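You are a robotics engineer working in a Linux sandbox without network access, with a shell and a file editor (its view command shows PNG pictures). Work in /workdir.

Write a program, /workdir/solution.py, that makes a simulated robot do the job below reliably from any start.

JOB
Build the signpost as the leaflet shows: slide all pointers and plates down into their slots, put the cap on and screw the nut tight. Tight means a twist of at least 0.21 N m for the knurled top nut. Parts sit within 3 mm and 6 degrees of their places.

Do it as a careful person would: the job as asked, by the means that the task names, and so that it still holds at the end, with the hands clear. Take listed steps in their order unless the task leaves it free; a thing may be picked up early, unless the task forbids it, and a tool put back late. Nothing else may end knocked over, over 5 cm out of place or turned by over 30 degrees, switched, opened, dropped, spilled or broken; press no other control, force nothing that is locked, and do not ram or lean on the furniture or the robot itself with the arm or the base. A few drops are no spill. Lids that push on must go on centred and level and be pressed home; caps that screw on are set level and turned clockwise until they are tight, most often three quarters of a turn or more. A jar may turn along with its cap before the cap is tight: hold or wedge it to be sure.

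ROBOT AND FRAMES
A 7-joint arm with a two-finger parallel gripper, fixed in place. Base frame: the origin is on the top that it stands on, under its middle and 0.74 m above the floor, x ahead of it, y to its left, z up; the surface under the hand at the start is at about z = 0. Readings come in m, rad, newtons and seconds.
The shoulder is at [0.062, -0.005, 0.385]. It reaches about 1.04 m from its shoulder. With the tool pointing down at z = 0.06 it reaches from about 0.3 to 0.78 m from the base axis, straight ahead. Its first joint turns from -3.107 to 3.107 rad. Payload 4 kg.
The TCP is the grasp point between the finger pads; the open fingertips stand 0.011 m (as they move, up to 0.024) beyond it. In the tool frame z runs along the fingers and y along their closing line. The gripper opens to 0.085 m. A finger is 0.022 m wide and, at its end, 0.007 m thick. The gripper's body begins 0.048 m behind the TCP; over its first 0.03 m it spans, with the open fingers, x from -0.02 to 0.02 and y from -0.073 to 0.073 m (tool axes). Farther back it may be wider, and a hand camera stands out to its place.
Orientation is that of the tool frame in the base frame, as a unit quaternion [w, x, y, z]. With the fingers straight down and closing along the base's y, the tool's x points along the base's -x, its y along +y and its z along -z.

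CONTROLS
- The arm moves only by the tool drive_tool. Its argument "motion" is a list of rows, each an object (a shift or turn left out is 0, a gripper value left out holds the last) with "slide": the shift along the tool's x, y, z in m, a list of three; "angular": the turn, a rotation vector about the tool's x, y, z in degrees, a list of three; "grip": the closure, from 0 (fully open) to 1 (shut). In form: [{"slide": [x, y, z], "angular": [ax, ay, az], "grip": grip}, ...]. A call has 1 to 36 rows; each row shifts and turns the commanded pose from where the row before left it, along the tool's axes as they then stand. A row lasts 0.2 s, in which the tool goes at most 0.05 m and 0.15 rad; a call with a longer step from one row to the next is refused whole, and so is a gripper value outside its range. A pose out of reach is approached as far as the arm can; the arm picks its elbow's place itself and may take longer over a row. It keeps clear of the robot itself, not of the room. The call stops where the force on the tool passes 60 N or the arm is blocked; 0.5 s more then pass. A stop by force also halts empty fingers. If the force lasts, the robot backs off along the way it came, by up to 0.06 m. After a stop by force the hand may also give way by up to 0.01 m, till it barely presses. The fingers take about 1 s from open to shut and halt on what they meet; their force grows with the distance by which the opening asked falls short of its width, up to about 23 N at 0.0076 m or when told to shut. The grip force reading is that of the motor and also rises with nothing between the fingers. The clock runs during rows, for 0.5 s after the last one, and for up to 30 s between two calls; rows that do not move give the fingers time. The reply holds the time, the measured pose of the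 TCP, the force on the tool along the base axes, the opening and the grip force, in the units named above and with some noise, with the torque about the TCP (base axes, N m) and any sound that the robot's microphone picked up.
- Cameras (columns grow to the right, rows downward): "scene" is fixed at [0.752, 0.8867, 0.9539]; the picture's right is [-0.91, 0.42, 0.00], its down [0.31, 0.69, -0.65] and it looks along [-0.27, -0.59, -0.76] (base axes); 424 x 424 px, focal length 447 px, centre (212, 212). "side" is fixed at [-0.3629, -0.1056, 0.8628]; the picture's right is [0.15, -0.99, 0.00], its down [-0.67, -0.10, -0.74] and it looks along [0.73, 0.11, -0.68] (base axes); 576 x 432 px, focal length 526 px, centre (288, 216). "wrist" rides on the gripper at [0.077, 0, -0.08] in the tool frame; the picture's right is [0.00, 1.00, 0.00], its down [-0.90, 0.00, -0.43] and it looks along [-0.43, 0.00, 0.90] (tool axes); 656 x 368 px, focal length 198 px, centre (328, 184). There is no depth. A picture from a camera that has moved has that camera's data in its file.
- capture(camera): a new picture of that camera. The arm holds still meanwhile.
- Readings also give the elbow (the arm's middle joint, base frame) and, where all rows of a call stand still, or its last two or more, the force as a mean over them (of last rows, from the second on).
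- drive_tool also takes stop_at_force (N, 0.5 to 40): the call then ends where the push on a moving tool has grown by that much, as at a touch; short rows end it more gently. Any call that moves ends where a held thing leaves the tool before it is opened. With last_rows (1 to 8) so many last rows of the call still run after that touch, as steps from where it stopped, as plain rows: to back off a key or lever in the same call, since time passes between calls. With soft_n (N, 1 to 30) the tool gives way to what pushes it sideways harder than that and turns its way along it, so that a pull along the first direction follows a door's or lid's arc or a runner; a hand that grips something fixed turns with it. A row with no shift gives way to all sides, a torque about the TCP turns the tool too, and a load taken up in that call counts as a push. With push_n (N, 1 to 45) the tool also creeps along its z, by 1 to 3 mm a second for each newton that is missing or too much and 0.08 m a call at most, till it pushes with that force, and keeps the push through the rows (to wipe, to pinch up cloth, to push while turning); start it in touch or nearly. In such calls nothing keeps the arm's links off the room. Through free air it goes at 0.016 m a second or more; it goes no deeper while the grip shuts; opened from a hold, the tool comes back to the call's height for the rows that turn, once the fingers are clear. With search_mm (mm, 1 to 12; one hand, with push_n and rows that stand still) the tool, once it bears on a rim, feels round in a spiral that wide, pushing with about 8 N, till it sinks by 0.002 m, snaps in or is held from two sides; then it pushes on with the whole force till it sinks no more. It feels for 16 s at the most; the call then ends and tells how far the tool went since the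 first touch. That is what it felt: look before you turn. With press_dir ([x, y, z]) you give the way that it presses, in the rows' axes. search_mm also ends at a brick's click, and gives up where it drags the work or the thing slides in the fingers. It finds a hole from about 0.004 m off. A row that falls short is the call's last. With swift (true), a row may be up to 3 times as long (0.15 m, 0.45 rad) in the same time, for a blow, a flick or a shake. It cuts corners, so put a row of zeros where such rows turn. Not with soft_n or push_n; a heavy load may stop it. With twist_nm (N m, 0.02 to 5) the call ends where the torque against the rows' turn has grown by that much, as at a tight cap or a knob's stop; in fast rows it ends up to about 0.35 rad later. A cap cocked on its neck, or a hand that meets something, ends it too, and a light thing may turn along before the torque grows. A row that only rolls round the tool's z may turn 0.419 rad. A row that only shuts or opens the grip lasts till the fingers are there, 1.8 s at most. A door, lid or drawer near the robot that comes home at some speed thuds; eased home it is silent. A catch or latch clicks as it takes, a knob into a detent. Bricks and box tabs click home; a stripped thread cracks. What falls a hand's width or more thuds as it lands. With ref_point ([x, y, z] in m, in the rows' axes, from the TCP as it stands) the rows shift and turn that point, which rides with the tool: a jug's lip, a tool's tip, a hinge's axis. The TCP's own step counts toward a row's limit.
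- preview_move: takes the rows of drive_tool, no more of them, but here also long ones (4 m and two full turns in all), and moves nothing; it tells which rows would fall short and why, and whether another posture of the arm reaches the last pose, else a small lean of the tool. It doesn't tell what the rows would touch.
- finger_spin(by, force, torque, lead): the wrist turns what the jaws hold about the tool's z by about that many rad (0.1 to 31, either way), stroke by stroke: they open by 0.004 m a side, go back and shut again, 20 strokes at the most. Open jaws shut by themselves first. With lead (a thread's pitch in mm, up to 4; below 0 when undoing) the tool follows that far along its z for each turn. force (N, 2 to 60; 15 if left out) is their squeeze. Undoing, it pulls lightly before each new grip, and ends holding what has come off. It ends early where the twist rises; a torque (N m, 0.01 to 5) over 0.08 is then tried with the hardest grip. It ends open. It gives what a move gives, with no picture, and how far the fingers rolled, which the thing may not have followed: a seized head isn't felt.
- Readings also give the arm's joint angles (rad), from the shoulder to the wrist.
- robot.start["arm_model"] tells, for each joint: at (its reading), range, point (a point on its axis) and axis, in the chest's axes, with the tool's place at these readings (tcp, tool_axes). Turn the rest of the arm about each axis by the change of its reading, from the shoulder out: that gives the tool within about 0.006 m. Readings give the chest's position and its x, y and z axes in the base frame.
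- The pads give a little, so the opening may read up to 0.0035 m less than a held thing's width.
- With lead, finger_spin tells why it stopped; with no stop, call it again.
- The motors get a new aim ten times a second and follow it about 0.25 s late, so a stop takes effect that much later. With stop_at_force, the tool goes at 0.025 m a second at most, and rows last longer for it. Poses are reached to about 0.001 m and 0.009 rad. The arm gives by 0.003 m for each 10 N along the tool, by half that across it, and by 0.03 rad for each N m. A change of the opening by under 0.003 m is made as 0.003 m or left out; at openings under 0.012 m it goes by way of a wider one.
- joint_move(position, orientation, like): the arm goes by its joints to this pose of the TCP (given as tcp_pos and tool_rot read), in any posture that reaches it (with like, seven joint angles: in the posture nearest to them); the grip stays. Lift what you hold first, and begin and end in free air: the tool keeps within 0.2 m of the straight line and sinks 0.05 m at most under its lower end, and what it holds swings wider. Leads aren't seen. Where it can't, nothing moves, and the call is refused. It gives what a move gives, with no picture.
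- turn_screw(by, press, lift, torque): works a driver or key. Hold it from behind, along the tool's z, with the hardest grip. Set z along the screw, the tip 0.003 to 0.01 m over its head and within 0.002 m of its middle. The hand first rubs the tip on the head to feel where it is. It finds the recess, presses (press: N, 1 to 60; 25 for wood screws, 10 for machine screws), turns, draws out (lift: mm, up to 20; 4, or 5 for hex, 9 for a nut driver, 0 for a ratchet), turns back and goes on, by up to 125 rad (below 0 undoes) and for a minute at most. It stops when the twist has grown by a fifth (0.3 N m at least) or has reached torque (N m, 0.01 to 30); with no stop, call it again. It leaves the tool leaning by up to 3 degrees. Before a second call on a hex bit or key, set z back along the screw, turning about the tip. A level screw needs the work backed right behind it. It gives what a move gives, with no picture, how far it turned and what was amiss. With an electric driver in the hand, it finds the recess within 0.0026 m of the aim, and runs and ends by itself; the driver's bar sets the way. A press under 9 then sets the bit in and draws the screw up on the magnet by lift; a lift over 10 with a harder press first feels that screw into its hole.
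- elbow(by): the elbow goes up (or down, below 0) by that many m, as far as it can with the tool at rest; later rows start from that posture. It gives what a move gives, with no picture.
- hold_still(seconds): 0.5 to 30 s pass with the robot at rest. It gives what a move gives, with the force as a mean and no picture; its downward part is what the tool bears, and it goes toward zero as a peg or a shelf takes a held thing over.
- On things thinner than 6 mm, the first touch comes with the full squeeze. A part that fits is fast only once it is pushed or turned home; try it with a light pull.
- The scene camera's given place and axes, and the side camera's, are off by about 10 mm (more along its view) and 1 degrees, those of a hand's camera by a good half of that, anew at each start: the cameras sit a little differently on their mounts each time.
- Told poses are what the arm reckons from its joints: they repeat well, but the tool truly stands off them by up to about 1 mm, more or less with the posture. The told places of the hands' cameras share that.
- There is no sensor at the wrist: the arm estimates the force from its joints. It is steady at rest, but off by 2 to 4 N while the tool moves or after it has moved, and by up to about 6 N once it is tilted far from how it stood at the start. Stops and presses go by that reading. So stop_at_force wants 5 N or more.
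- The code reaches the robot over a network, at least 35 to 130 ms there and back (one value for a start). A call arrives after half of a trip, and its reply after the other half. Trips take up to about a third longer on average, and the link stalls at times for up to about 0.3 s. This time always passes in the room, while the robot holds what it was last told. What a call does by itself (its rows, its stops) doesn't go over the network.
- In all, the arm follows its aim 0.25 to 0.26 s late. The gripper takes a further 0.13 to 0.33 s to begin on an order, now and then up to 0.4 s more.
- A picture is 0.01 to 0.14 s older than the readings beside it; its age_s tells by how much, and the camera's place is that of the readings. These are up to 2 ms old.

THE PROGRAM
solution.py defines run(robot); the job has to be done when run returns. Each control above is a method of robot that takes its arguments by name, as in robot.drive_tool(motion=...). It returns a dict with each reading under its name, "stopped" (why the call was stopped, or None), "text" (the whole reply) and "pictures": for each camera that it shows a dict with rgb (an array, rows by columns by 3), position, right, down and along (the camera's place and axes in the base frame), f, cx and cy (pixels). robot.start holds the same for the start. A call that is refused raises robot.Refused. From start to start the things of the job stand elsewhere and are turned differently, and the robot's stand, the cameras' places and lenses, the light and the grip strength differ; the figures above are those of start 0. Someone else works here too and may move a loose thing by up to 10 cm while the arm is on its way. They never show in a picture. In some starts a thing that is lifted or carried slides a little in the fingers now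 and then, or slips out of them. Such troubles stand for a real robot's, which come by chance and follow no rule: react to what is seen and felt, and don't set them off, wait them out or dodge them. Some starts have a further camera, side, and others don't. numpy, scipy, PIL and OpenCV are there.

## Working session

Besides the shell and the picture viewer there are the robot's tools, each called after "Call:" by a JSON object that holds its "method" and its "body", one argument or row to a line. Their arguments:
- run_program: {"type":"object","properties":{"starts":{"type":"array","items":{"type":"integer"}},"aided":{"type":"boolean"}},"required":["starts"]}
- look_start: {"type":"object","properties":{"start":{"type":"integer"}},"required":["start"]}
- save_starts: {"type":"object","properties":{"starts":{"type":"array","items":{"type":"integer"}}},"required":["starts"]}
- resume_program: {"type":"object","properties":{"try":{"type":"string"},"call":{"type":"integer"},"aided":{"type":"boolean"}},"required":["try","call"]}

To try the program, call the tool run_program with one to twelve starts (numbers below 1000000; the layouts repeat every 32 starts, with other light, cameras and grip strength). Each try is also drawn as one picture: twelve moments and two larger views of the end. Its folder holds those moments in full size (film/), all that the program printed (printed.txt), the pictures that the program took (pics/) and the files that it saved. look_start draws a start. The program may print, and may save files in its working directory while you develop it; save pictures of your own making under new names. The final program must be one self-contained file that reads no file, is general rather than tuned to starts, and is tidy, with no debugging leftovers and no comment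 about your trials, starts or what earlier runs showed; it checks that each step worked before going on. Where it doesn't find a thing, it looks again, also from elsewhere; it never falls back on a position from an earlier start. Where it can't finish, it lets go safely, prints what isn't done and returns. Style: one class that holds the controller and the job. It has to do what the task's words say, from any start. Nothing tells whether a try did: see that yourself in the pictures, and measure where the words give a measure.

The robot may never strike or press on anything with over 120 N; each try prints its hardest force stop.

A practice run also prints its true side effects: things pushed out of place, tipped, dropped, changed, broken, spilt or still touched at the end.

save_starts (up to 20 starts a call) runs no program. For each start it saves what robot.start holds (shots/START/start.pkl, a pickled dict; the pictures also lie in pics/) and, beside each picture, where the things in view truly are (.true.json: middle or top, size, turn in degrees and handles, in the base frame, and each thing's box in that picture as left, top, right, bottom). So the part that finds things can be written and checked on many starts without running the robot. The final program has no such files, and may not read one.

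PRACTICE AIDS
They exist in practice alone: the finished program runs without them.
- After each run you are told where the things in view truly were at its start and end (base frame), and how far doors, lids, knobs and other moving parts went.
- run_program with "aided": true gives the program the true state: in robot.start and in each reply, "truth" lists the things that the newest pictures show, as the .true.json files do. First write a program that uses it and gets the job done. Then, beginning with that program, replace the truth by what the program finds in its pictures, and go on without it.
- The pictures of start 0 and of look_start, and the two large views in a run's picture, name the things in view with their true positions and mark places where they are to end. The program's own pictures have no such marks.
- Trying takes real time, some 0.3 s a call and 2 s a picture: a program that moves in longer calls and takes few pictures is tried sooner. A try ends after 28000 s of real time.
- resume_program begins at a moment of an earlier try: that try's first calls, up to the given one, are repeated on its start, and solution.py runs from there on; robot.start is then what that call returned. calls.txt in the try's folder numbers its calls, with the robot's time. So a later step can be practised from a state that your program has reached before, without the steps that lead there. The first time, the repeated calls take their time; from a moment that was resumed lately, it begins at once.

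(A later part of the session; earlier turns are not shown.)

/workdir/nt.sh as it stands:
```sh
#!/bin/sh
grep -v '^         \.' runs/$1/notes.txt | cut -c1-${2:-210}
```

```bash
cd /workdir && cat src/g_job.py
```

```text
    # ------------------------------------------------------------ planning

    def pick_costs(self, name, pose, boxes):
        """For each hold on the part at this pose: the tool's poses before, at and after the grasp, and a cost."""
        kind = kind_of(name)
        holds = HOLDS[kind]
        at = pose @ holds.tipped @ holds.grip
        tips = np.array([(x, y, 1) for x in (-0.011, 0.011) for y in (-0.5, 0.5)])
        tips = tips * np.c_[np.ones(len(at)), holds.width + 0.01, fingertip(holds.width)][:, None]
        lift = np.maximum(0, 0.0005 - at[:, 2, 3] - (tips @ at[:, 2, :3, None])[..., 0].min(1))
        at[:, 2, 3] += lift
        costs = np.where(lift <= holds.spare + 0.001, holds.cost + 80 * lift, np.inf)
        costs[holds.tipped[:, 2, 2] < 1] += np.inf if pose[2, 2] < 0.95 else 3 * (pose[2, 3] > 0.036)
        itself = [box(pose, *bounds) for bounds in BULK[kind]]
        others = [b for b in boxes if b is not TABLE]
        for gape in np.unique(holds.gape):
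            rows = np.flatnonzero((holds.gape == gape) & np.isfinite(costs))
            if len(rows):
                balls, shut = hand_balls(gape), hand_balls(holds.width[rows[0]])
                gap = np.min([self.hand_gap(at[rows] @ shift(z=-back), others, balls) for back in (0, 0.025, BACK)]
                             + [self.hand_gap(shift(z=up) @ at[rows], others, shut) for up in (0, LIFT)]
                             + [gaps(carried(at[rows], balls[PAD_BALLS:]), [TABLE] + itself) + 0.001,
                                gaps(carried(at[rows], balls[:PAD_BALLS]), [TABLE] + itself) + 0.006], 0)
                costs[rows] += np.where(gap > 0.002, 3 * np.maximum(0, 1 - gap / 0.012) ** 2, np.inf)
        return np.stack([at @ shift(z=-BACK), at, shift(z=LIFT) @ at], 1), costs

    def sight_cost(self, kind, grip):
        """How badly the hand's camera sees, in this grip, the T that has to go into the slot."""
        if kind in ('cap', 'nut'):
            return 0
        camera = grip @ self.mount
        ends = apply(inverse(camera), [(0.004 + 0.005 * (kind == 'plate'), 0, UNDERSIDE[kind] * s) for s in (1, -1)])
        angles = np.degrees(np.arctan2(ends[:, 1], ends[:, 2]))
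        ahead = camera[0, 3]
        edge_on = (-0.013 if kind == 'pointer' else -0.006) < ahead < 0.022
        if edge_on or angles.min() < -38 or angles.max() > (6 if kind == 'pointer' else 28):
            return np.inf
        if kind == 'plate':
            return abs(ahead) / 0.1
        return abs(ahead + 0.03) / 0.04 + (ahead > 0) + (max(0, grip[0, 3] - 0.04) / 0.03) ** 1.5

    def ways_in(self, name, grips, gape):
        """Chains of tool poses that take the part down the post in these grips: the chains, their costs,
        the grip and the seat of each, and how far above that seat the hand lets go."""
        kind, rise = kind_of(name), rise_of(name)
        turns = {'cap': range(0, 360, 90), 'nut': range(0, 360, 30)}.get(kind, [0])
        shorts = [s for s in (0, 0.012, 0.025, 0.05, 0.075, 0.1, 0.125) if s == 0 or s < rise - ENGAGED]
        ways = list(product(range(len(grips)), [seat_of(name) @ turn('z', t) for t in turns], shorts))
        chains = np.array([[shift(z=h) @ self.post @ seat @ grips[k] for h in (rise + HOVER, rise, short, short)]
                           for k, seat, short in ways])
        chains[:, 3] = chains[:, 3] @ shift(z=-BACK)
        boxes, balls = self.obstacles([name]), hand_balls(gape)
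        gap = np.min([self.hand_gap(chains[:, k], boxes, balls[PAD_BALLS:]) for k in range(4)]
                     + [self.hand_gap(chains[:, 2], boxes, balls[:PAD_BALLS]) + 0.003], 0)
        costs = np.array([15 * short + 0.3 * (short > 0) + (short > rise - 0.055 > 0) for _, _, short in ways])
        return chains, np.where(gap > 0.004, costs + np.maximum(0, 1 - gap / 0.012), np.inf), ways

    def working_costs(self, name):
        """For each hold: how much more than in the best one it costs to fit the part to the post in it."""
        holds = HOLDS[kind_of(name)]
        rows = np.flatnonzero(holds.fits)
        chains, costs, ways = self.ways_in(name, holds.grip[rows], holds.gape[rows[0]])
        owners = np.array([way[0] for way in ways])
        sight = np.array([self.sight_cost(kind_of(name), grip) for grip in holds.grip[rows]])
        costs = self.reach_costs(chains, costs + sight[owners])
        boxes, balls = self.obstacles([name]), hand_balls(holds.gape[rows[0]])
        best = np.full(len(holds.fits), np.inf)
        for k, row in enumerate(rows):
            choice = self.choose(chains, np.where(owners == k, costs, np.inf), boxes, balls, 0)
            if choice:
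                best[row] = costs[choice[0]]
        return best - min(best.min(), 100)

    def with_sign(self, names):
        """The things as they will stand once these parts are on the post."""
        return {**self.things, **{name: self.post @ seat_of(name) for name in names}}

    def ease_of(self, name, things):
        """How well the part can be picked up among these things: 2 well, 1 just, 0 not."""
        boxes = self.obstacles([name], things)
        chains, costs = self.pick_costs(name, self.things[name], boxes)
        costs += SETTING_DOWN[kind_of(name)].min(0)
        for ease, limit in ((2, 5), (1, np.inf)):
            if self.choose(chains, np.where(costs < limit, costs, np.inf), boxes, hand_balls(0.05), 0):
                return ease
        return 0

    def in_the_way(self, name):
        """A loose part that bars the way to this one, or that this one would land on or shut in; else None."""
        loose = [other for other in STEPS if other not in (name, *self.done) and other in self.things]
        ease = {other: self.ease_of(other, self.things) for other in loose}
        after = self.with_sign([name])
        fall = [box(shift(z=up) @ after[name], *bounds) for up in (0, 0.05) for bounds in BULK[kind_of(name)]]
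        for other in loose:
            under = gaps(carried(self.things[other][None], BALLS[kind_of(other)]), fall)[0] < 0.012
            if under or self.ease_of(other, after) < ease[other]:
                return self.barring(other) or other
        return self.barring(name)

    def barring(self, name):
        """A loose part that has to go before this one can be picked up, or None."""
        if name not in self.things or self.ease_of(name, self.things):
            return None
        loose = [other for other in STEPS if other not in (name, *self.done) and other in self.things]
        loose.sort(key=lambda other: np.linalg.norm(middle_of(other, self.things[other]) - middle_of(name, self.things[name])))
        for gone in [[other] for other in loose] + [loose]:
            if self.ease_of(name, {other: pose for other, pose in self.things.items() if other not in gone}):
                return next((other for other in gone if self.ease_of(other, self.things)), None)
        return None

    def parking_costs(self, name, worth):
        """Ways to set the held part down where it can be taken up well, given the cost of each hold from then on:
        chains of tool poses, their costs, and the part's poses."""
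        kind, grip = kind_of(name), inverse(self.in_hand)
        holds, stance = HOLDS[kind], STANCES[kind][SETTING_DOWN[kind][:, self.hold].argmin()][0]
        now = [b for b in self.obstacles() if b is not TABLE]
        others = now + self.obstacles(things=self.with_sign(list(STEPS)[:list(STEPS).index(name)]))[1:]
        spots = apply(self.post, np.insert(grid_of((BENCH[0] - 0.12, 0.05), (BENCH[1] - 0.12, 0.05)), 2, 0, axis=1))
        spots = spots[np.abs(np.linalg.norm(spots, axis=1) - 0.52) < 0.24]
        poses = np.array([shift(*spot) @ turn('z', t) @ stance for spot in spots for t in range(0, 360, 30)])
        room = self.hand_gap(poses, others, BALLS[kind])
        poses, room = poses[room > 0.025], room[room > 0.025]
        at = poses @ grip
        chains = np.stack([shift(z=LIFT) @ at, at, at @ shift(z=-BACK)], 1)
        gap = np.min([self.hand_gap(chains[:, k], now, hand_balls(holds.gape[self.hold])) for k in range(3)], 0)
        way = np.linalg.norm(at[:, :3, 3] - self.tool[:3, 3], axis=1)
        costs = self.reach_costs(chains, np.where(gap > 0.012, 2 * (1 - room / FAR) + way, np.inf))
        worth = worth + self.pick_costs(name, shift(0.6) @ stance, [])[1]
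        rows = np.argsort(worth)[:np.isfinite(worth).sum()]
        again = np.full(len(poses), 30.0)
        for row in [*rows[:10], *rows[10:66:7]]:
            at = poses @ holds.grip[row]
            clear = np.isfinite(costs) & (self.hand_gap(at, others, hand_balls(holds.gape[row])) > 0.015)
            again = np.minimum(again, self.reach_costs(np.stack([at @ shift(z=-BACK), at], 1),
                                                       np.where(clear, worth[row], np.inf)))
        return chains, costs + again, poses

    def hold_costs(self, name):
        """For each hold: what it costs from there to the post, with or without a new grasp on the way."""
        working = self.working_costs(name)
        return np.minimum(working, REGRASP + SETTING_DOWN[kind_of(name)].min(0)), working

    # ------------------------------------------------------------ handling

    def check_grip(self):
        """Make sure that the part is still between the fingers."""
        name, width = self.held, HOLDS[kind_of(self.held)].width[self.hold]
        if not 0.5 * width < self.opening < width + 0.004 or self.opening < width - 0.006:
            if name != self.on_post:
                last = self.tool @ self.in_hand
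                self.things[name] = shift(*middle_of(name, last)[:2]) @ turn('z', heading(last)) @ KINDS[kind_of(name)][3][0].pose
            self.held = None
            raise Setback(f'the {name} is not in the hand')

    def pick(self, name, views, extra):
        """Grasp and lift the part, in the best hold by its own cost and the extra one."""
        kind = kind_of(name)
        holds, shape = HOLDS[kind], KINDS[kind][0]
        chains, costs = self.pick_costs(name, self.things[name], self.obstacles([name]))
        choice = self.choose(chains, costs + extra, self.obstacles(), hand_balls(0.05))
        if choice is None:
            raise Setback(f'no hold on the {name} is in reach')
        self.set_fingers(holds.gape[choice[0]])
        hold = self.go_to_best(chains, np.where(holds.gape == holds.gape[choice[0]], costs + extra, np.inf))
        last = self.table_only([self.look()], name)
        pose = polish(self.table_only(views, name) + last, name, self.things[name])[1]
        if best_views(last, shape, pose, 1) and likeness(last, shape, colour_of(name), pose) < 0.15:
            raise Setback(f'the {name} has been moved')
        self.things[name] = pose
        before, at, lifted = self.pick_costs(name, pose, self.obstacles([name]))[0][hold]
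        self.move(before)
        stopped = self.drive([at], step=0.005, stop_at_force=8)
        if stopped and np.linalg.norm(self.tool[:3, 3] - at[:3, 3]) > 0.003:
            self.drive([before])
            raise Setback(f'the hand met something on its way to the {name}')
        self.set_fingers(0)
        self.held, self.hold = name, hold
        self.in_hand = inverse(self.tool) @ pose @ holds.tipped[hold]
        self.in_hand = self.squared(self.in_hand, inverse(holds.grip[hold]))
        try:
            self.check_grip()
        except Setback:
            self.things[name] = pose
            self.set_fingers(holds.gape[hold])
            self.drive([before])
            raise
        self.move(lifted, step=0.008, stop_at_force=15)
        self.check_grip()

    @staticmethod
    def squared(in_hand, nominal):
        """The pose in the hand once the pads have centred the part and turned it parallel to themselves."""
        step = step_of(in_hand @ inverse(nominal))
        return nudge(step * [1, 0, 1, 0, 1, 0]) @ nominal

    def let_go(self, pose):
        """Open the hand on a part that now rests at this pose, and draw back from it."""
        name = self.held
        self.set_fingers(HOLDS[kind_of(name)].gape[self.hold])
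        self.things[name], self.held = pose, None
        self.move(self.aim @ shift(z=-BACK), step=0.01)

    def park(self):
        """Set the held part down on a free spot of the table."""
        chains, costs, poses = self.parking_costs(self.held, self.hold_costs(self.held)[0])
        pose = poses[self.go_to_best(chains, costs, 0.3)]
        self.gauge()
        at = pose @ inverse(self.in_hand)
        self.move(shift(z=0.02) @ at)
        self.move(shift(z=0.005) @ at, step=0.004, stop_at_force=8)
        self.drive([shift(z=-0.0025) @ at], step=0.001, stop_at_force=5)
        self.check_grip()
        self.let_go(pose)

    def fetch(self, name):
        """Take the part in a hold that suits the post, setting it down to grasp it anew where that is needed."""
        for _ in range(5):
            costs, working = self.hold_costs(name)
            if self.held is None:
                self.pick(name, self.locate(name), costs)
            if working[self.hold] < REGRASP + 1:
                return
            self.park()
        raise Setback(f'no good hold on the {name}')

    def make_way(self, name):
        """Move the parts that are in this one's way to free spots."""
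        for _ in range(6):
            other = self.in_the_way(name)
            if other is None:
                return
            self.pick(other, self.locate(other), SETTING_DOWN[kind_of(other)].min(0))
            self.park()

    def feel_in(self, seat, depth):
        """Lower the held part by small steps, steered by eye and pressing only lightly, until it has gone in by
        that depth. Tells whether it has."""
        kind = kind_of(self.held)
        mouth, foot = shift(z=rise_of(self.held)) @ seat, shift(z=UNDERSIDE[kind])
        press = np.clip(0.085e-3 / max(abs(inverse(self.in_hand)[0, 3]), 0.01), 0.0012, 0.0017)
        sightings, lowest, stuck = [], np.inf, 0
        while stuck < 7:
            if len(sightings) < 3:
                sightings.append(self.sight_post(self.look()))
            goal = shift(*np.mean(sightings, 0)) @ self.post @ mouth @ foot
            error = step_of(inverse(goal) @ self.tool @ self.in_hand @ foot)
            if error[2] < -depth:
                return True
            stuck = 0 if error[2] < lowest - 0.0004 else stuck + 1
            lowest = min(lowest, error[2])
            lead = (self.aim[:3, 3] - self.tool[:3, 3]) @ goal[:3, :3]
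            change = -error * (1 if error[2] > 0.008 else 0.5)
            if error[2] < 0.002:
                change[:2] = np.clip(change[:2] + lead[:2], -0.001, 0.001) - lead[:2]
            change[2] = -lead[2] - max(press, 0.7 * (error[2] - 0.002))
            aim = goal @ nudge(change) @ inverse(goal) @ self.aim
            ring = [shift(*0.0003 * stuck * np.array([np.cos(a), np.sin(a)])) @ aim
                    for a in np.arange(8) * np.pi / 3] if stuck > 1 else []
            self.move(*ring, aim, step=0.005)
            self.check_grip()
        if 0.001 < error[2] < 0.008:            # it bears on the rim too soon, so it hangs lower in the fingers
            self.in_hand = self.in_hand @ shift(z=-error[2])
        return False

    def over_seat(self, name):
        """Bring the held part over its place. Gives its seat, and how far above it the hand is to let go."""
        chains, costs, ways = self.ways_in(name, [inverse(self.in_hand)], HOLDS[kind_of(name)].gape[self.hold])
        _, seat, short = ways[self.go_to_best(chains, costs, 1)]
        return seat, NUT_START - NUT_SEAT if kind_of(name) == 'nut' else short

    def fit_in(self, name):
        """Take the held part to the post and slide it down as far as the hand can follow."""
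        rise = rise_of(name)
        self.over_seat(name)
        for _ in range(3):
            self.gauge()
            seat, short = self.over_seat(name)

            def height():
                return (self.tool @ self.in_hand)[2, 3] - seat[2, 3]
            self.on_post, self.things[name] = name, self.post @ seat
            if self.feel_in(seat, rise - 0.002 if kind_of(name) == 'cap' else 0.005):
                self.drive([shift(z=short - height() - 0.001) @ self.aim], step=0.005, stop_at_force=7)
                self.check_grip()
                if height() < max(short + 0.004, rise - 0.055):
                    return self.let_go(self.post @ seat)
            self.move(shift(z=rise + HOVER - height()) @ self.aim, step=0.005)
            self.on_post = None
        self.park()
        raise Setback(f'the {name} would not go in')

    def press_down(self, name, height):
        """Push a part that hangs in its slot down with the shut fingers, close to the post."""
        kind = kind_of(name)
        top = self.post @ seat_of(name) @ shift(z=-UNDERSIDE.get(kind) or 0.016)
        ways = list(product({'pointer': (0.024, 0.034, 0.045), 'plate': (0.0095,)}.get(kind, (0.018,)),
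                            (-0.024, 0, 0.024) if kind == 'plate' else (0,), range(-20, 61, 10), range(0, 360, 90)))
        at = np.array([top @ shift(x, y) @ turn('y', 180 + lean) @ turn('z', roll) @ shift(z=-fingertip(0))
                       for x, y, lean, roll in ways])
        chains = np.stack([shift(z=height + 0.02) @ at, shift(z=height / 2) @ at, at], 1)
        gap = np.min([self.hand_gap(chains[:, k], self.obstacles([name]), hand_balls(0)) for k in range(3)], 0)
        costs = [30 * (x + abs(y)) + abs(lean) / 30 + (roll % 180 > 0) for x, y, lean, roll in ways]
        self.set_fingers(0)
        chain = chains[self.go_to_best(chains, np.where(gap > 0.003, costs, np.inf))]
        self.drive([shift(z=-0.002) @ chain[2]], step=0.005, stop_at_force=12)
        self.move(chain[0])

    def screw(self, height):
        """Turn the nut, which sits this far above the cap, on by some turns. Tells whether it has come tight."""
        level = NUT_SEAT + np.clip(height, 0, NUT_START - NUT_SEAT) + fingertip(0.03) + 0.005
        at = np.array([self.post @ shift(z=level) @ turn('z', t) @ turn('x', 180) for t in range(0, 360, 15)])
        chains = np.stack([shift(z=BACK) @ at, at], 1)
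        angles, costs = self.posture_costs(chains)
        self.set_fingers(HOLDS['nut'].gape[0])
        roll = np.abs(angles[np.arange(len(at)), costs.argmin(1), 0, 6])
        self.move(at[self.go_to_best(chains, roll)], step=0.008, stop_at_force=8)
        stopped = self.read(self.robot.finger_spin(by=15, torque=TWIST, lead=1000 * PITCH))['stopped']
        tight = 'torque asked' in (stopped or '')
        if tight:
            self.read(self.robot.finger_spin(by=0.5, torque=1.4 * TWIST, lead=1000 * PITCH))
        self.aim = self.tool
        self.set_fingers(HOLDS['nut'].gape[0])
        self.move(shift(z=BACK) @ self.aim)
        return tight

    def send_home(self, name):
        """Look how the part sits on the post, and press or screw it down until it is home."""
        loose = kind_of(name) == 'nut'
        for _ in range(8 if loose else 3):
            height = self.height_on_post(name)
            if height is None:
                self.on_post = None
                del self.things[name]
                raise Setback(f'the {name} is not on the post')
            if height < 0.0025 and not loose:
                self.on_post = None
                return
            if kind_of(name) == 'nut':
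                loose = not self.screw(height)
            else:
                self.press_down(name, height)
        raise Setback(f'the {name} did not go home')

    # ------------------------------------------------------------ the job

    def get_bearings(self):
        """Find the post and everything round it."""
        views = self.find_post()
        doubtful = self.survey(views, SURVEY_ORDER)
        self.refine_post(views)
        for name in doubtful:
            if name in STEPS:
                with suppress(Setback):         # it may show once the parts round it are gone
                    self.locate(name)

    def build(self, name):
        """One part of the leaflet's steps."""
        if self.held not in (None, name):
            self.park()
        if self.on_post != name:
            if self.held is None:
                self.make_way(name)
            self.fetch(name)
            self.fit_in(name)
        self.send_home(name)
        self.done.append(name)

    def recover(self):
        """After a setback: get the hand into free air, and see whether it still holds its part."""
        if self.held:
            with suppress(Setback):
                self.check_grip()
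        if self.held and self.on_post:
            self.drive([shift(z=rise_of(self.held) + HOVER + seat_of(self.held)[2, 3] - (self.tool @ self.in_hand)[2, 3])
                        @ self.aim], step=0.005, stop_at_force=20)
            self.on_post = None
        else:
            ways = np.array([shift(z=0.03) @ self.aim, self.aim @ shift(z=-0.03)])
            self.drive([ways[self.hand_gap(ways, self.obstacles(), self.own_balls()).argmax()]], step=0.01, stop_at_force=10)

    def attempt(self, step, *given):
        """Take up to five goes at a step. Tells whether one worked."""
        for _ in range(5):
            try:
                step(*given)
                return True
            except (Setback, self.robot.Refused) as setback:
                self.report(setback)
                self.recover()
        return False

    def report(self, setback):
        print(f'Setback: {setback}.')

    def work(self):
        if not (self.attempt(self.get_bearings) and all(self.attempt(self.build, name) for name in STEPS)):
            self.attempt(lambda: self.held and self.park())
            print('Not done:', ', '.join(name for name in STEPS if name not in self.done))


def run(robot):
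    SignpostBuilder(robot).work()
```

```bash
cd /workdir && cat dev/debug.py dev/trace.py dev/full.py dev/lib.py dev/mkres.py dev/ed.py; ls runs | tail -30
```

```text
# ======== dev only
import pickle, time
LOG=[]
T0=time.time()
NOTES=open('notes.txt','w')
def note(*a): print('[%4.0f|%4.0f]'%(LAST.get('clock',0),time.time()-T0),*a,file=NOTES,flush=True)
LAST={}
class Spy:
    def __init__(s,r): s.r=r; s.start=r.start; s.Refused=r.Refused; s.n=0; s.truth={t['name']:t for t in r.start.get('truth',[])}
    def __getattr__(s,name):
        def call(**k):
            try: rep=getattr(s.r,name)(**k)
            except s.r.Refused as e:
                note('REFUSED',name,e); raise
            s.n+=1
            if 'clock' in rep: LAST.update(rep)
            for t in rep.get('truth',[]): s.truth[t['name']]=t
            if name=='capture':
                p=dict(list(rep['pictures'].values())[0]); p['cam']=k['camera']; p['n']=s.n; p['truth']=rep.get('truth'); p['reply']={a:b for a,b in LAST.items() if a not in('pictures','truth','text')}
                p['rgb']=None; LOG.append(p)
            if rep.get('sound') or 'sound' in rep.get('text',''): note('call',s.n,'SOUND',[l for l in rep['text'].split('\n') if 'sound' in l])
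            if rep.get('stopped'): note('call',s.n,name,'STOPPED',rep['stopped'])
            return rep
        return call
def save(extra):
    pickle.dump({'views':LOG,**extra},open('log.pkl','wb'))
import traceback
np.set_printoptions(suppress=True,linewidth=200)
def mm(step): return np.round(np.array(step)*[1e3,1e3,1e3,57.3,57.3,57.3],1)
def mid_true(n,P): return apply(P,{'pointer':[.1025,0,0],'plate':[.0055,0,0],'cap':[0,0,.008],'nut':[0,0,.0125],'rack':[0,0,.014],'stand':[0,0,.013],'leaflet':[0,0,.1325]}[kind_of(n)])
def versus(b,n,P):
    t=b.robot.truth.get(n)
    if P is None: return 'None'
    if t is None: return str((mid_true(n,P)*1000).round())
    per={'cap':90,'nut':1e-9,'stand':180}.get(kind_of(n),360)
    return 'd%s yaw%.0f tilt%.0f/%s'%(((mid_true(n,P)-t['centre'])*1000).round().astype(int),(heading(P)-t['yaw']+per/2)%per-per/2,angle_between(P[:3,2],UP),t['tilt'])
def hs(kind,h):
    H=HOLDS[kind]; g=H.grip[h]; z=-g[:3,2]
    return '(x%.0f z%.0f l%.0f%s%s%s)'%(g[0,3]*1000,g[2,3]*1000,np.degrees(np.arctan2(z[0],np.hypot(z[1],z[2]))),'' if H.fits[h] else '*',' edge' if kind=='pointer' and H.width[h]>.01 else ' T' if H.width[h]<.0039 else '',' tip' if H.tipped[h,2,2]<1 else '')
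def wrap(name,after):
    f=getattr(SignpostBuilder,name)
    def g(b,*a,**k):
        r=f(b,*a,**k)
        try: after(b,r,*a,**k)
        except Exception: note(traceback.format_exc())
        return r
    setattr(SignpostBuilder,name,g)
def snap(b):
    return {k:(dict(v) if isinstance(v,dict) else list(v) if isinstance(v,list) else v) for k,v in vars(b).items() if k in('post','mount','things','done','held','on_post','in_hand','hold','room','aim')}
SNAPS={}
NOMINAL=frame([[0,1,0],[-.903,0,-.4297],[-.4297,0,.903]],[.077,0,-.08])
wrap('find_post',lambda b,r:note(b.robot.n,'post',b.post[:2,3].round(4),round(heading(b.post),1),'lens',mm(step_of(inverse(NOMINAL)@b.mount))))
wrap('refine_post',lambda b,r,v:note(b.robot.n,'post',b.post[:2,3].round(4),round(heading(b.post),1),'lens',mm(step_of(inverse(NOMINAL)@b.mount))))
SC={}; RU={}
_ru=reads_upright
def reads_upright(v,n,P):
    r=_ru(v,n,P); RU[n]=round(float(r),3); return r
wrap('search',lambda b,r,n,v:SC.__setitem__(n,round(float(r[0]),2)))
def off(b,n):
    t=b.robot.truth.get(n); P=b.things.get(n)
    return P is None or SC[n]<.45 or (t is not None and np.abs(mid_true(n,P)-t['centre']).max()>.012)
wrap('survey',lambda b,r,v,names:note(b.robot.n,'survey',*['| '+n[:5]+' %.2f '%SC[n]+versus(b,n,b.things.get(n)) for n in names if len(names)==1 or off(b,n)]))
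wrap('press_down',lambda b,r,n,h:note(b.robot.n,'PRESSED',n,h))
wrap('screw',lambda b,r,h:note(b.robot.n,' screw',r))
wrap('locate',lambda b,r,n:note(b.robot.n,'locate',n,versus(b,n,b.things.get(n)),SC[n],RU.get(n,'')))
wrap('gauge',lambda b,r:note(b.robot.n,' gauge',hs(kind_of(b.held),b.hold),'w',b.opening,mm(step_of(b.in_hand@HOLDS[kind_of(b.held)].grip[b.hold])),versus(b,b.held,b.tool@b.in_hand),'m',*MATCH) or MATCH.clear())
MATCH=[]
_bf=between_fingers
def between_fingers(*a):
    r=_bf(*a); MATCH.append(round(r[1],2)); return r
wrap('let_go',lambda b,r,P:note(b.robot.n,' let go'))
wrap('height_on_post',lambda b,r,n:note(b.robot.n,'height',n,r and round(r*1000),versus(b,n,b.post@seat_of(n))))
IN=[None]
_feel=SignpostBuilder.feel_in
def feel(b,seat,depth):
    IN[0]=seat; IN[1:]=[[]]
    try: return _feel(b,seat,depth)
    finally:
        IN[0]=None; note(b.robot.n,'  steps',len(IN[1]),'sight',*SIGHT); SIGHT.clear()
        for l in IN[1]: print('         .',l,file=NOTES)
SignpostBuilder.feel_in=feel
SIGHT=[]
wrap('sight_post',lambda b,r,v:SIGHT.append((r@(b.post@IN[0])[:3,:3]*1000).round(1)[:2]))
def stepped(b,r):
    if IN[0] is None: return
    foot=shift(z=UNDERSIDE[kind_of(b.held)]); G=b.post@shift(z=rise_of(b.held))@IN[0]@foot
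    IN[1].append('%d %s lag%s F%s'%(b.robot.n,mm(step_of(inverse(G)@b.tool@b.in_hand@foot)),((b.tool[:3,3]-b.aim[:3,3])@G[:3,:3]*1000).round(1),(np.array(b.reply['force'])@G[:3,:3]).round(1)))
wrap('check_grip',stepped)
SignpostBuilder.report=lambda b,e:note(b.robot.n,'SETBACK',e,'@',' '.join(f.name for f in traceback.extract_tb(e.__traceback__) if f.name not in('g','feel')))
wrap('park',lambda b,r:note(b.robot.n,' parked'))
wrap('in_the_way',lambda b,r,n:r and note(b.robot.n,'in the way of',n,':',r))
_read=SignpostBuilder.read
def read_(b,reply):
    SNAPS[getattr(b.robot,'n',0)]=snap(b); return _read(b,reply)
SignpostBuilder.read=read_
def finish(b):
    save({'post':b.post,'mount':b.mount,'truth':b.robot.truth,'snaps':SNAPS,'start':{k:v for k,v in b.robot.start.items() if k not in('pictures','truth')}}); note('end',len(b.done))
def run(robot):
    b=SignpostBuilder(Spy(robot))
    try: b.work()
    except Exception: note(traceback.format_exc())
    finally: finish(b)
import sys,glob,pickle,json,time,types
sys.path.insert(0,'/workdir')
exec(''.join(open(f).read() for f in sorted(glob.glob('/workdir/src/*.py'))))
from tools import mosaic
def truth_pose(t):
    k=kind_of(t['name']); p=shift(*t['centre'])@turn('z',t['yaw'])
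    return p@{'pointer':shift(-.1025),'plate':shift(-.0055),'cap':shift(z=-.008),'nut':shift(z=-.0125)}.get(k,np.eye(4))
def run_dir(s):
    return sorted(glob.glob(f'/workdir/runs/00[6-9]_start{s}'))[0]
def load(s):
    d=run_dir(s) if isinstance(s,int) else s; s=int(d.split('start')[-1].strip('/')); L=pickle.load(open(d+'/log.pkl','rb')); L['dir']=d
    if 'start' not in L: L['start']=pickle.load(open(f'/workdir/shots/{s}/start.pkl','rb'))
    fs=sorted([f for f in glob.glob(d+'/pics/*.png') if '/000_' not in f],key=lambda f:int(f.split('/')[-1].split('_')[0]))
    assert len(fs)==len(L['views']),(len(fs),len(L['views']))
    for p,f in zip(L['views'],fs): p['rgb']=cv2.imread(f)[...,::-1].copy(); p['file']=f
    return L
def wrist_view(L,p):
    v=make_view(p); r=p['reply'] or L['start']; v.opening=r['width']; w,x,y,z=r['tool_rot']; v.tool=frame(Rotation.from_quat([x,y,z,w]).as_matrix().T,r['tcp_pos'])
    v.pose=v.pose@L['lens'] if 'lens' in L else v.tool@L['mount']
    paint(v.clear,v,[apply(v.tool,q) for q in finger_outlines(v.opening)],0); v.clear=cv2.erode(v.clear,np.ones((5,5)))
    v.n=p['n']
    return v
class Fake:
    def __init__(s,start): s.start=start
def overlay(v,items,box_=None,scale=6):
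    im=np.clip(v.rgb[...,::-1],0,255).astype(np.uint8)
    x0,y0,x1,y1=box_ or (0,0,im.shape[1],im.shape[0])
    im=cv2.resize(im[y0:y1,x0:x1],None,fx=scale,fy=scale,interpolation=cv2.INTER_CUBIC)
    for it in items:
        shape,pose=it[:2]; col=it[2] if len(it)>2 else (0,255,0)
        _,px,_=seen_edges(v,shape,pose,it[3] if len(it)>3 else ())
        for p in px: cv2.circle(im,(int(((p[0]-x0+.5)*scale-.5)*16),int(((p[1]-y0+.5)*scale-.5)*16)),16 if scale>1.5 else 8,col,-1,cv2.LINE_AA,4)
    return im
def mm(step): return np.round(np.array(step)*[1e3,1e3,1e3,57.3,57.3,57.3],2)
np.set_printoptions(suppress=True,linewidth=200)
def state(L,n):
    b=SignpostBuilder(Fake(L['start'])); k=min(k for k in L['snaps'] if k>n) if max(L['snaps'])>n else max(L['snaps']); b.__dict__.update(L['snaps'][k]); b.room[0]=TABLE; return b
def pic(L,n):
    return wrist_view(L,[p for p in L['views'] if p['n']==n][0])
import sys,pickle,base64,glob
exec(open('/workdir/dev/lib.py').read())
def build(run,n,script,done=()):
    L=pickle.load(open(f'/workdir/runs/{run}/log.pkl','rb'))
    k=max(k for k in L['snaps'] if k<=n); state={'snap':L['snaps'][k],'start':L['start']}
    src=''.join(open(f).read() for f in sorted(glob.glob('/workdir/src/*.py')))+open('/workdir/dev/debug.py').read()+open('/workdir/dev/trace.py').read()
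    src+='\nimport base64\nSTATE=pickle.loads(base64.b64decode(%r))\n'%base64.b64encode(pickle.dumps(state))
    src+='''
def resumed(robot):
    robot.start={**STATE['start'],**robot.start}
    spy=Spy(robot); spy.n=%d; b=SignpostBuilder(spy); b.__dict__.update(STATE['snap']); b.aim=b.tool; b.room[0]=TABLE
    return b
'''%n
    open('/workdir/solution.py','w').write(src+open(script).read()); print('snap',k,state['snap']['held'],state['snap']['done'])
build(sys.argv[1],int(sys.argv[2]),sys.argv[3])
def sub(path,old,new,count=1):
    s=open(path).read(); assert old in s,(path,old); open(path,'w').write(s.replace(old,new,count))
def cut(path,a,b,new):
    s=open(path).read(); i=s.index(a); j=s.index(b,i) if b else len(s); open(path,'w').write(s[:i]+new+s[j:])
012_start0
013_start0
014_start0
015_start0
015_start1
015_start7
015_start8
016_start0
017_start0
018_start0
019_start0
020_start0
021_start0
021_start1
021_start2
021_start4
021_start7
021_start8
022_start1
022_start17
022_start19
022_start2
022_start20
022_start23
022_start26
022_start3
022_start4
022_start5
022_start6
022_start9
```

```bash
cd /workdir && for s in 17 26; do echo == $s; ./nt.sh 022_start$s 190 | grep -v -E 'let go|steps' ; done
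```

```text
== 17
[  29|  40] 13 post [ 0.3817 -0.3961] -44.9 lens [ -5.2   2.8 -13.9   0.4  -0.5  -0.2]
[  40| 167] 18 survey | house 0.43 d[-6 -2  0] yaw-1 tilt5/0
[  82| 199] 28 post [ 0.3816 -0.3962] -45.1 lens [ -4.8   2.9 -14.    0.4  -0.6   0. ]
[  92| 210] 34 locate house name plate d[0 0 0] yaw-0 tilt0/0 0.6 
[  92| 224] 34 in the way of green pointer : knurled top nut
[ 115| 245] 41 locate knurled top nut d[ 0 -1  0] yaw-0 tilt0/0 0.79 
[ 136| 283] 53  gauge (x0 z26 l-0) w 0.0291 [ 0.1 -0.  -0.4  0.  -0.1 -0. ] d[ 0 -1  1] yaw-0 tilt0/0 m 0.89
[ 140| 290] call 56 drive_tool STOPPED stopped in row 8: the force on the tool changed by as much as was asked; the commanded pose now lies on the row's line, as far along as the tool got
[ 143| 292] 58  parked
[ 158| 325] 64 locate green pointer d[ 0 -1  0] yaw0 tilt1/0 0.77 0.146
[ 186| 358] 78  gauge (x32 z19 l10) w 0.0039 [-1.1  0.1  0.2 -0.  -0.2  0. ] d[ 1 -1 -1] yaw-0 tilt0/0 m 0.65
[ 207| 383] 96 height green pointer -1 d[ 0 -1  2] yaw-0 tilt0/1
[ 221| 402] 101 locate brown pointer d[1 0 0] yaw-0 tilt0/0 0.78 0.297
[ 248| 431] 115  gauge (x72 z19 l-10) w 0.0039 [-0.3  0.1  0.5 -0.   0.4 -0. ] d[-1  1 -1] yaw0 tilt0/0 m 0.76
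[ 271| 461] 135 height brown pointer -1 d[0 0 2] yaw-0 tilt0/1
[ 287| 481] 141 locate red pointer d[-1  0  0] yaw1 tilt1/0 0.77 0.264
[ 312| 509] 154  gauge (x55 z25 l-30) w 0.0039 [-0.4  0.1 -0.  -0.  -0.9  0. ] d[0 0 2] yaw-0 tilt1/0 m 0.8
[ 336| 538] 174 height red pointer -1 d[0 0 2] yaw-0 tilt0/1
[ 353| 559] 181 locate pink pointer d[ 0  0 -1] yaw0 tilt0/0 0.53 0.433
[ 373| 586] 193  gauge (x42 z25 l-0) w 0.0039 [ 0.2 -0.  -1.2  0.1 -0.2 -0. ] d[0 0 1] yaw-0 tilt0/0 m 0.54
[ 396| 616] 213 height pink pointer -2 d[0 1 2] yaw-0 tilt0/1
[ 409| 630] 220 locate blue pointer d[0 0 0] yaw-0 tilt81/81 0.83 0.148
[ 434| 665] 235  gauge (x2 z0 l0* T) w 0.0045 [ 0.1  0.   0.3 -0.  -0.  -0. ] d[-2  7 24] yaw3 tilt90/89 m 0.13 0.13
[ 439| 674] call 238 drive_tool STOPPED stopped in row 8: the force on the tool changed by as much as was asked; the commanded pose now lies on the row's line, as far along as the tool got
[ 442| 677] 240  parked
[ 449| 688] 244 locate blue pointer d[ 0  0 -1] yaw-0 tilt90/90 0.85 0.186
[ 480| 731] 257  gauge (x95 z0 l-0* edge) w 0.0549 [-1.9 -0.1  2.2 -0.   2.8 -0.1] d[ 1  0 -1] yaw-16 tilt90/90 m 0.82
[ 488| 744] 262  parked
[ 501| 761] 268 locate blue pointer d[ 0  0 -1] yaw89 tilt90/90 0.77 0.257
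[ 532| 809] 283  gauge (x32 z19 l40) w 0.0039 [-1.6  0.1  0.8 -0.   2.4  0. ] d[ 0  0 -4] yaw-0 tilt3/0 m 0.8
[ 537| 817] call 286 drive_tool STOPPED stopped in row 8: the force on the tool changed by as much as was asked; the commanded pose now lies on the row's line, as far along as the tool got
[ 540| 820] 288  parked
[ 554| 836] 293 locate blue pointer d[-1  0 -1] yaw0 tilt1/0 0.67 0.236
[ 580| 867] 307  gauge (x42 z19 l-0) w 0.0039 [-1.2  0.1  2.1 -0.   0.7  0. ] d[ 0 -1 -3] yaw-0 tilt1/0 m 0.69
[ 595| 897] 322 SETBACK no clear way for the arm @ attempt build send_home height_on_post look_closely look_at go_to_free go_to_best
[ 609| 909] 327 height blue pointer -1 d[0 0 2] yaw-0 tilt0/1
[ 619| 922] 332 locate yellow pointer d[ 1  0 -1] yaw-0 tilt0/0 0.87 0.164
[ 647| 953] 346  gauge (x42 z19 l-10) w 0.0039 [-1.2  0.   0.3 -0.1 -0.3  0. ] d[0 0 1] yaw0 tilt0/0 m 0.63
[ 669| 983] 365 height yellow pointer -2 d[0 1 2] yaw-0 tilt0/1
[ 682| 998] 372 locate snowflake plate d[ 0 -1  0] yaw-1 tilt1/0 0.79 
[ 704|1023] 384  gauge (x15 z26 l50) w 0.0641 [ 0.5  0.  -0.3 -0.1  1.5  0. ] d[-1  0  0] yaw-0 tilt1/1 m 0.59
[ 728|1058] 403 height snowflake plate 0.0 d[0 0 0] yaw-0 tilt0/0
[ 738|1071] 408 locate house name plate d[ 0 -1  0] yaw-0 tilt0/0 0.59 
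[ 758|1094] 420  gauge (x15 z26 l30) w 0.0641 [-0.3  0.2  0.2  0.  -0.   0. ] d[ 0 -1  0] yaw0 tilt0/0 m 0.5
[ 777|1121] 438 height house name plate 1 d[-1  0  0] yaw-0 tilt0/0
[ 800|1146] 450 locate post cap d[162 -86  -2] yaw30 tilt1/0 0.65 
[ 800|1146] 450 SETBACK no hold on the post cap is in reach @ attempt build fetch pick
[ 835|1180] 465 locate post cap d[0 0 0] yaw1 tilt1/0 0.88 
[ 856|1206] 478  gauge (x0 z25 l-0) w 0.0451 [-0.3  0.1  0.7 -0.   0.2  0. ] d[0 1 0] yaw-0 tilt0/2 m 0.76
[ 882|1240] 507 height post cap -1 d[1 0 0] yaw-0 tilt0/0
[ 891|1250] 512 locate knurled top nut d[0 0 0] yaw0 tilt0/0 0.83 
[ 912|1277] 526  gauge (x0 z26 l-0) w 0.0291 [-0.6  0.1  0.5 -0.  -0.  -0. ] d[0 0 1] yaw0 tilt0/0 m 0.73
[ 928|1301] 543 height knurled top nut 7 d[ 0  0 -7] yaw0 tilt0/0
[1004|1405] 550  screw False
[1012|1414] 555 height knurled top nut 1 d[ 0  0 -4] yaw0 tilt0/0
[1088|1522] 562  screw False
[1096|1530] 567 height knurled top nut 1 d[ 0  0 -1] yaw0 tilt0/0
[1148|1609] call 572 finger_spin STOPPED the twist at the wrist rose to the torque asked for
[1161|1635] call 573 finger_spin STOPPED the twist at the wrist rose to the torque asked for
[1163|1637] 575  screw True
[1167|1642] 578 height knurled top nut 0.0 d[0 0 0] yaw0 tilt0/0
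[1167|1642] end 10
== 26
[  27|  44] 12 post [0.5003 0.3398] 0.2 lens [-7.5 -0.2  3.9 -0.3  0.1  0.1]
[  35| 173] 17 survey
[  74| 203] 25 post [0.5003 0.3398] 0.2 lens [-7.7 -0.   4.5 -0.2  0.2  0. ]
[  74| 209] 25 in the way of green pointer : blue pointer
[  92| 230] 33 locate blue pointer d[ 0 -1 -1] yaw-0 tilt2/2 0.73 0.243
[ 123| 277] 48  gauge (x90 z19 l-0) w 0.004 [ 0.1 -0.2  0.8 -0.2 -0.3 -0.2] d[ 0  0 -1] yaw0 tilt0/0 m 0.81
[ 131| 286] 53  parked
[ 147| 318] 58 locate green pointer d[ 1  0 -1] yaw-0 tilt0/0 0.74 0.174
[ 170| 352] 71  gauge (x55 z19 l-40*) w 0.004 [ 2.2 -0.4  0.5 -0.2 -1.  -0.1] d[2 0 0] yaw0 tilt1/0 m 0.8
[ 176| 358] call 74 drive_tool STOPPED stopped in row 8: the force on the tool changed by as much as was asked; the commanded pose now lies on the row's line, as far along as the tool got
[ 179| 361] 76  parked
[ 194| 375] 82 locate green pointer d[ 0  0 -1] yaw0 tilt1/0 0.76 0.19
[ 215| 397] 94  gauge (x42 z19 l-0) w 0.004 [-0.5 -0.3  0.2 -0.1 -0.3 -0.1] d[1 0 0] yaw1 tilt0/0 m 0.83
[ 239| 423] 111 height green pointer -2 d[0 0 2] yaw0 tilt0/1
[ 298| 485] 134 survey | brown 0.63 d[  81 -177  -37] yaw19 tilt84/0
[ 315| 503] 143 SETBACK the brown pointer was not found @ attempt build fetch locate
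[ 318| 515] 144 in the way of brown pointer : house name plate
[ 346| 543] 156 survey | house 0.26 d[  1 -13  -3] yaw2 tilt3/0
[ 370| 569] 169 survey | house 0.37 d[  2 -13   0] yaw-180 tilt3/0
[ 379| 578] 174 SETBACK the house name plate was not found @ attempt build make_way locate
[ 407| 613] 183 locate brown pointer d[ 0  0 -1] yaw1 tilt0/0 0.65 0.15
[ 439| 646] 197  gauge (x42 z19 l-0) w 0.004 [-0.4 -0.3  0.9 -0.1  0.  -0.1] d[0 0 0] yaw0 tilt0/0 m 0.74
[ 460| 677] 216 height brown pointer -3 d[ 0 -1  2] yaw0 tilt0/1
[ 481| 706] 224 locate red pointer d[ 1 -1 -1] yaw0 tilt0/0 0.77 0.254
[ 502| 733] 236  gauge (x72 z25 l-30) w 0.004 [-0.3 -0.3  0.1 -0.2 -0.3 -0.1] d[0 0 0] yaw0 tilt0/0 m 0.8
[ 528| 772] 256 height red pointer -3 d[0 0 2] yaw0 tilt0/1
[ 542| 796] 260 locate pink pointer d[ 0  0 -1] yaw1 tilt0/0 0.82 0.365
[ 575| 841] 274  gauge (x42 z19 l-0) w 0.004 [-0.5 -0.4 -0.  -0.  -0.2 -0.1] d[0 0 0] yaw1 tilt0/0 m 0.64
[ 597| 870] 292 height pink pointer -3 d[ 0 -1  2] yaw0 tilt0/1
[ 610| 888] 297 locate blue pointer d[ 1  0 -1] yaw-0 tilt0/0 0.73 0.186
[ 644| 929] 313  gauge (x42 z19 l-0) w 0.004 [-0.4 -0.3  1.4 -0.1 -0.2 -0.1] d[1 0 0] yaw0 tilt0/0 m 0.74
[ 669| 959] 331 height blue pointer -1 d[0 0 2] yaw0 tilt0/1
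[ 683| 977] 338 locate yellow pointer d[ 1  0 -1] yaw1 tilt0/0 0.83 0.112
[ 720|1025] 355  gauge (x90 z19 l10*) w 0.004 [ 0.4  0.1 -0.2  0.  -2.5 -0. ] d[ 2  0 -1] yaw-0 tilt3/0 m 0.54
[ 726|1032] call 358 drive_tool STOPPED stopped in row 8: the force on the tool changed by as much as was asked; the commanded pose now lies on the row's line, as far along as the tool got
[ 729|1035] 360  parked
[ 740|1048] 365 locate yellow pointer d[ 1  0 -1] yaw0 tilt0/0 0.83 0.142
[ 758|1070] 376  gauge (x42 z19 l-0) w 0.004 [-0.3 -0.3  1.2  0.1 -0.5 -0.1] d[ 0  0 -1] yaw0 tilt0/0 m 0.61
[ 782|1100] 396 height yellow pointer -2 d[ 0 -1  2] yaw0 tilt0/1
[ 797|1116] 403 locate snowflake plate d[0 0 0] yaw-0 tilt0/0 0.72 
[ 825|1147] 417  gauge (x15 z26 l50) w 0.064 [ 0.2 -0.1 -0.4  0.  -0.5 -0.1] d[0 0 0] yaw0 tilt0/0 m 0.58
[ 848|1179] 435 height snowflake plate 0.0 d[0 0 0] yaw0 tilt0/0
[ 878|1209] 448 survey | house 0.27 d[156 139 -39] yaw-120 tilt92/0
[ 898|1228] 456 locate house name plate d[135 159  -3] yaw96 tilt2/0 0.42 
[ 898|1228] 456 SETBACK no hold on the house name plate is in reach @ attempt build fetch pick
[ 943|1271] 478 survey | house 0.46 d[ 3 -2 -1] yaw1 tilt1/0
[ 951|1280] 482 locate house name plate d[ 1 -1  0] yaw-0 tilt1/0 0.58 
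[ 976|1306] 495  gauge (x15 z26 l10) w 0.064 [ 0.1 -0.1  0.9 -0.1  0.4  0.1] d[ 0 -1  0] yaw0 tilt0/1 m 0.64
[ 999|1334] 514 height house name plate 1 d[0 0 0] yaw0 tilt0/0
[1008|1344] 518 locate post cap d[1 0 0] yaw-0 tilt1/0 0.87 
[1029|1373] 532  gauge (x0 z25 l-0) w 0.0452 [-1.  -0.1 -0.1  0.   0.3 -0. ] d[1 1 0] yaw0 tilt1/1 m 0.7
[1052|1412] 556 height post cap 0.0 d[0 0 0] yaw0 tilt0/0
[1070|1433] 566 locate knurled top nut d[0 0 0] yaw0 tilt0/0 0.84 
[1102|1485] 582  gauge (x-8 z27 l-38*) w 0.03 [-0.5 -0.1 -0.3  0.  -0.1  0. ] d[0 0 0] yaw-0 tilt0/0 m 0.83
[1108|1494] call 585 drive_tool STOPPED stopped in row 8: the force on the tool changed by as much as was asked; the commanded pose now lies on the row's line, as far along as the tool got
[1110|1497] 587  parked
[1120|1509] 592 locate knurled top nut d[ 1 -1  0] yaw-0 tilt0/0 0.87 
[1139|1541] 606  gauge (x0 z26 l-0) w 0.0296 [-0.1 -0.  -0.1  0.  -0.1  0. ] d[1 0 1] yaw0 tilt0/0 m 0.69
[1157|1571] 624 height knurled top nut 8 d[ 0  0 -7] yaw0 tilt0/0
[1236|1670] 631  screw False
[1241|1675] 635 height knurled top nut 4 d[ 0  0 -4] yaw0 tilt0/0
[1319|1769] 642  screw False
[1325|1775] 646 height knurled top nut 1 d[ 0  0 -1] yaw0 tilt0/0
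[1380|1851] call 651 finger_spin STOPPED the twist at the wrist rose to the torque asked for
[1397|1879] 654  screw True
[1401|1885] 657 height knurled top nut 0.0 d[0 0 0] yaw0 tilt0/0
[1401|1885] end 10
```

```bash
cd /workdir && for s in 19 23; do echo == $s; ./nt.sh 022_start$s 220 | grep -v -E 'let go|steps' ; done
```

```text
== 19
[  26|  39] 12 post [0.4662 0.3104] 45.2 lens [-0.5  1.5 -1.5 -0.1  0.3  0.2]
[  36| 165] 17 survey | plate 0.51 d[54 99  0] yaw-3 tilt0/0 | brown 0.54 d[-33 -78  18] yaw-172 tilt4/83 | first 0.42 [781. 486.  14.]
[  78| 200] 27 post [0.4663 0.3103] 44.9 lens [-0.1  1.6 -0.8 -0.   0.1  0.5]
[  78| 216] 27 in the way of green pointer : knurled top nut
[  93| 230] 32 locate knurled top nut d[ 0 -1  0] yaw0 tilt0/0 0.83 
[ 116| 264] 45  gauge (x0 z26 l-0) w 0.0293 [-0.6  0.2  0.1 -0.   0.  -0. ] d[-1 -1 -1] yaw0 tilt0/0 m 0.72
[ 123| 272] 50  parked
[ 149| 325] 56 locate green pointer d[ 0 -2 -1] yaw-1 tilt0/0 0.77 0.173
[ 149| 326] 56 SETBACK no hold on the green pointer is in reach @ attempt build fetch pick
[ 183| 363] 65 locate green pointer d[ 0 -1 -2] yaw-1 tilt0/0 0.77 0.149
[ 183| 364] 65 SETBACK no hold on the green pointer is in reach @ attempt build fetch pick
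[ 187| 376] 66 in the way of green pointer : blue pointer
[ 203| 390] 71 locate blue pointer d[-1  1 -2] yaw-1 tilt3/4 0.71 0.212
[ 229| 421] 84  gauge (x90 z25 l-10* tip) w 0.004 [-0.6  0.1  0.2  0.   1.2  0. ] d[-1  0 -2] yaw-0 tilt1/0 m 1.14
[ 237| 429] 89  parked
[ 261| 459] 96 locate green pointer d[ 0 -2 -1] yaw-0 tilt0/0 0.75 0.199
[ 278| 474] 104 SETBACK the green pointer is not in the hand @ attempt build fetch pick check_grip
[ 310| 513] 114 locate green pointer d[-1 -3 -2] yaw0 tilt79/78 0.74 -0.164
[ 310| 513] 114 SETBACK no hold on the green pointer is in reach @ attempt build fetch pick
[ 331| 541] 119 locate green pointer d[ 0 -2 -1] yaw0 tilt78/78 0.76 -0.177
[ 331| 541] 119 SETBACK no hold on the green pointer is in reach @ attempt build fetch pick
[ 334| 544] end 0
== 23
[  28|  42] 12 post [0.2097 0.0995] 89.6 lens [ 3.4 -2.5  6.   0.  -0.1 -0.2]
[  40| 164] 18 survey | brown 0.42 d[-4  0 -6] yaw-1 tilt2/0
[  40| 180] REFUSED joint_move it found no way there; nothing moved
[  88| 204] 28 post [0.2097 0.0994] 90.0 lens [ 3.3 -2.5  6.1  0.   0.  -0.5]
[  97| 216] 32 locate brown pointer d[0 0 0] yaw-0 tilt0/0 0.73 0.281
[ 116| 253] 37 locate green pointer d[-1 -1 -1] yaw-0 tilt1/0 0.73 0.082
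[ 139| 289] 49  gauge (x160 z19 l30*) w 0.0038 [-4.5  0.2  5.8  0.2 11.3  0.1] d[  0  -2 -13] yaw-0 tilt11/0 m 0.83
[ 144| 294] call 52 drive_tool STOPPED stopped in row 7: the force on the tool changed by as much as was asked; the commanded pose now lies on the row's line, as far along as the tool got
[ 147| 297] 54  parked
[ 157| 312] 59 locate green pointer d[ 0 -1 -1] yaw-0 tilt0/0 0.82 0.216
[ 184| 336] 71  gauge (x42 z19 l10) w 0.0038 [-0.5  0.2 -0.7  0.  -0.2  0. ] d[-1  0  0] yaw-0 tilt0/0 m 0.76
[ 209| 364] 89 height green pointer -1 d[0 0 2] yaw0 tilt0/1
[ 209| 371] 89 in the way of brown pointer : pink pointer
[ 221| 383] 95 locate pink pointer d[-1  0  0] yaw0 tilt0/0 0.73 0.446
[ 248| 415] 109  gauge (x32 z19 l-20) w 0.0038 [ 0.7  0.2 -1.1  0.  -3.3  0. ] d[-1  0  4] yaw-0 tilt3/0 m 0.73
[ 253| 421] call 112 drive_tool STOPPED stopped in row 8: the force on the tool changed by as much as was asked; the commanded pose now lies on the row's line, as far along as the tool got
[ 256| 424] 114  parked
[ 303| 480] 135 locate brown pointer d[0 0 0] yaw-0 tilt1/0 0.69 0.252
[ 327| 504] 147  gauge (x55 z25 l50) w 0.0038 [-0.8  0.   1.   0.1  0.5  0.1] d[-1  0 -2] yaw0 tilt1/0 m 0.77
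[ 352| 539] 166 height brown pointer -1 d[ 0 -1  2] yaw0 tilt0/1
[ 352| 543] 166 in the way of red pointer : knurled top nut
[ 377| 563] 176 locate knurled top nut d[ 0 -1  0] yaw0 tilt0/0 0.87 
[ 406| 598] 190  gauge (x-1 z28 l-4*) w 0.0297 [ 0.1 -0.  -0.3  0.  -0.2  0. ] d[0 0 0] yaw-0 tilt0/0 m 0.83
[ 411| 604] call 193 drive_tool STOPPED stopped in row 8: the force on the tool changed by as much as was asked; the commanded pose now lies on the row's line, as far along as the tool got
[ 414| 607] 195  parked
[ 426| 625] 199 locate red pointer d[ 0 -1  0] yaw0 tilt1/0 0.8 0.298
[ 450| 656] 213  gauge (x42 z19 l10) w 0.0038 [-0.4  0.2 -0.3  0.  -0.3  0. ] d[0 0 0] yaw0 tilt0/0 m 0.68
[ 479| 694] 234 height red pointer -2 d[0 0 2] yaw0 tilt0/1
[ 493| 717] 238 locate pink pointer d[ 0  0 -1] yaw-0 tilt0/0 0.79 0.381
[ 513| 744] 250  gauge (x72 z25 l-30) w 0.0038 [-0.8  0.1 -0.4  0.   0.2  0.1] d[ 0 -1  0] yaw-0 tilt0/0 m 0.68
[ 529| 782] 266 SETBACK no clear way for the arm @ attempt build send_home height_on_post look_closely look_at go_to_free go_to_best
[ 549| 800] 271 height pink pointer 0.0 d[ 0 -1  2] yaw0 tilt0/1
[ 563| 818] 276 locate blue pointer d[ 0  0 -1] yaw-0 tilt0/0 0.81 0.221
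[ 589| 850] 288  gauge (x42 z19 l10) w 0.0038 [-0.7  0.2 -0.3  0.   0.   0. ] d[-1  0 -1] yaw-0 tilt0/0 m 0.72
[ 605| 882] 304 SETBACK no clear way for the arm @ attempt build send_home height_on_post look_closely look_at go_to_free go_to_best
[ 631| 904] 312 height blue pointer -2 d[-1  0  2] yaw0 tilt0/1
[ 642| 918] 317 locate yellow pointer d[-1  0 -1] yaw0 tilt0/0 0.86 0.153
[ 657| 935] REFUSED joint_move it found no way there; nothing moved
[ 657| 935] 324 SETBACK no clear way for the arm @ attempt build fit_in over_seat go_to_best
[ 660| 939] REFUSED joint_move it found no way there; nothing moved
[ 660| 939] 325 SETBACK no clear way for the arm @ attempt build fit_in over_seat go_to_best
[ 662| 943] REFUSED joint_move it found no way there; nothing moved
[ 662| 943] 326 SETBACK no clear way for the arm @ attempt build fit_in over_seat go_to_best
[ 665| 947] REFUSED joint_move it found no way there; nothing moved
[ 665| 947] 327 SETBACK no clear way for the arm @ attempt build fit_in over_seat go_to_best
[ 667| 951] REFUSED joint_move it found no way there; nothing moved
[ 667| 951] 328 SETBACK no clear way for the arm @ attempt build fit_in over_seat go_to_best
[ 676| 967] 333  gauge (x72 z25 l-30) w 0.0038 [-0.3  0.2 -0.4  0.   0.1  0.2] d[-1  0  0] yaw-0 tilt0/0 m 0.74
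[ 681| 975] call 336 drive_tool STOPPED stopped in row 8: the force on the tool changed by as much as was asked; the commanded pose now lies on the row's line, as far along as the tool got
[ 684| 977] 338  parked
[ 684| 977] end 5
```

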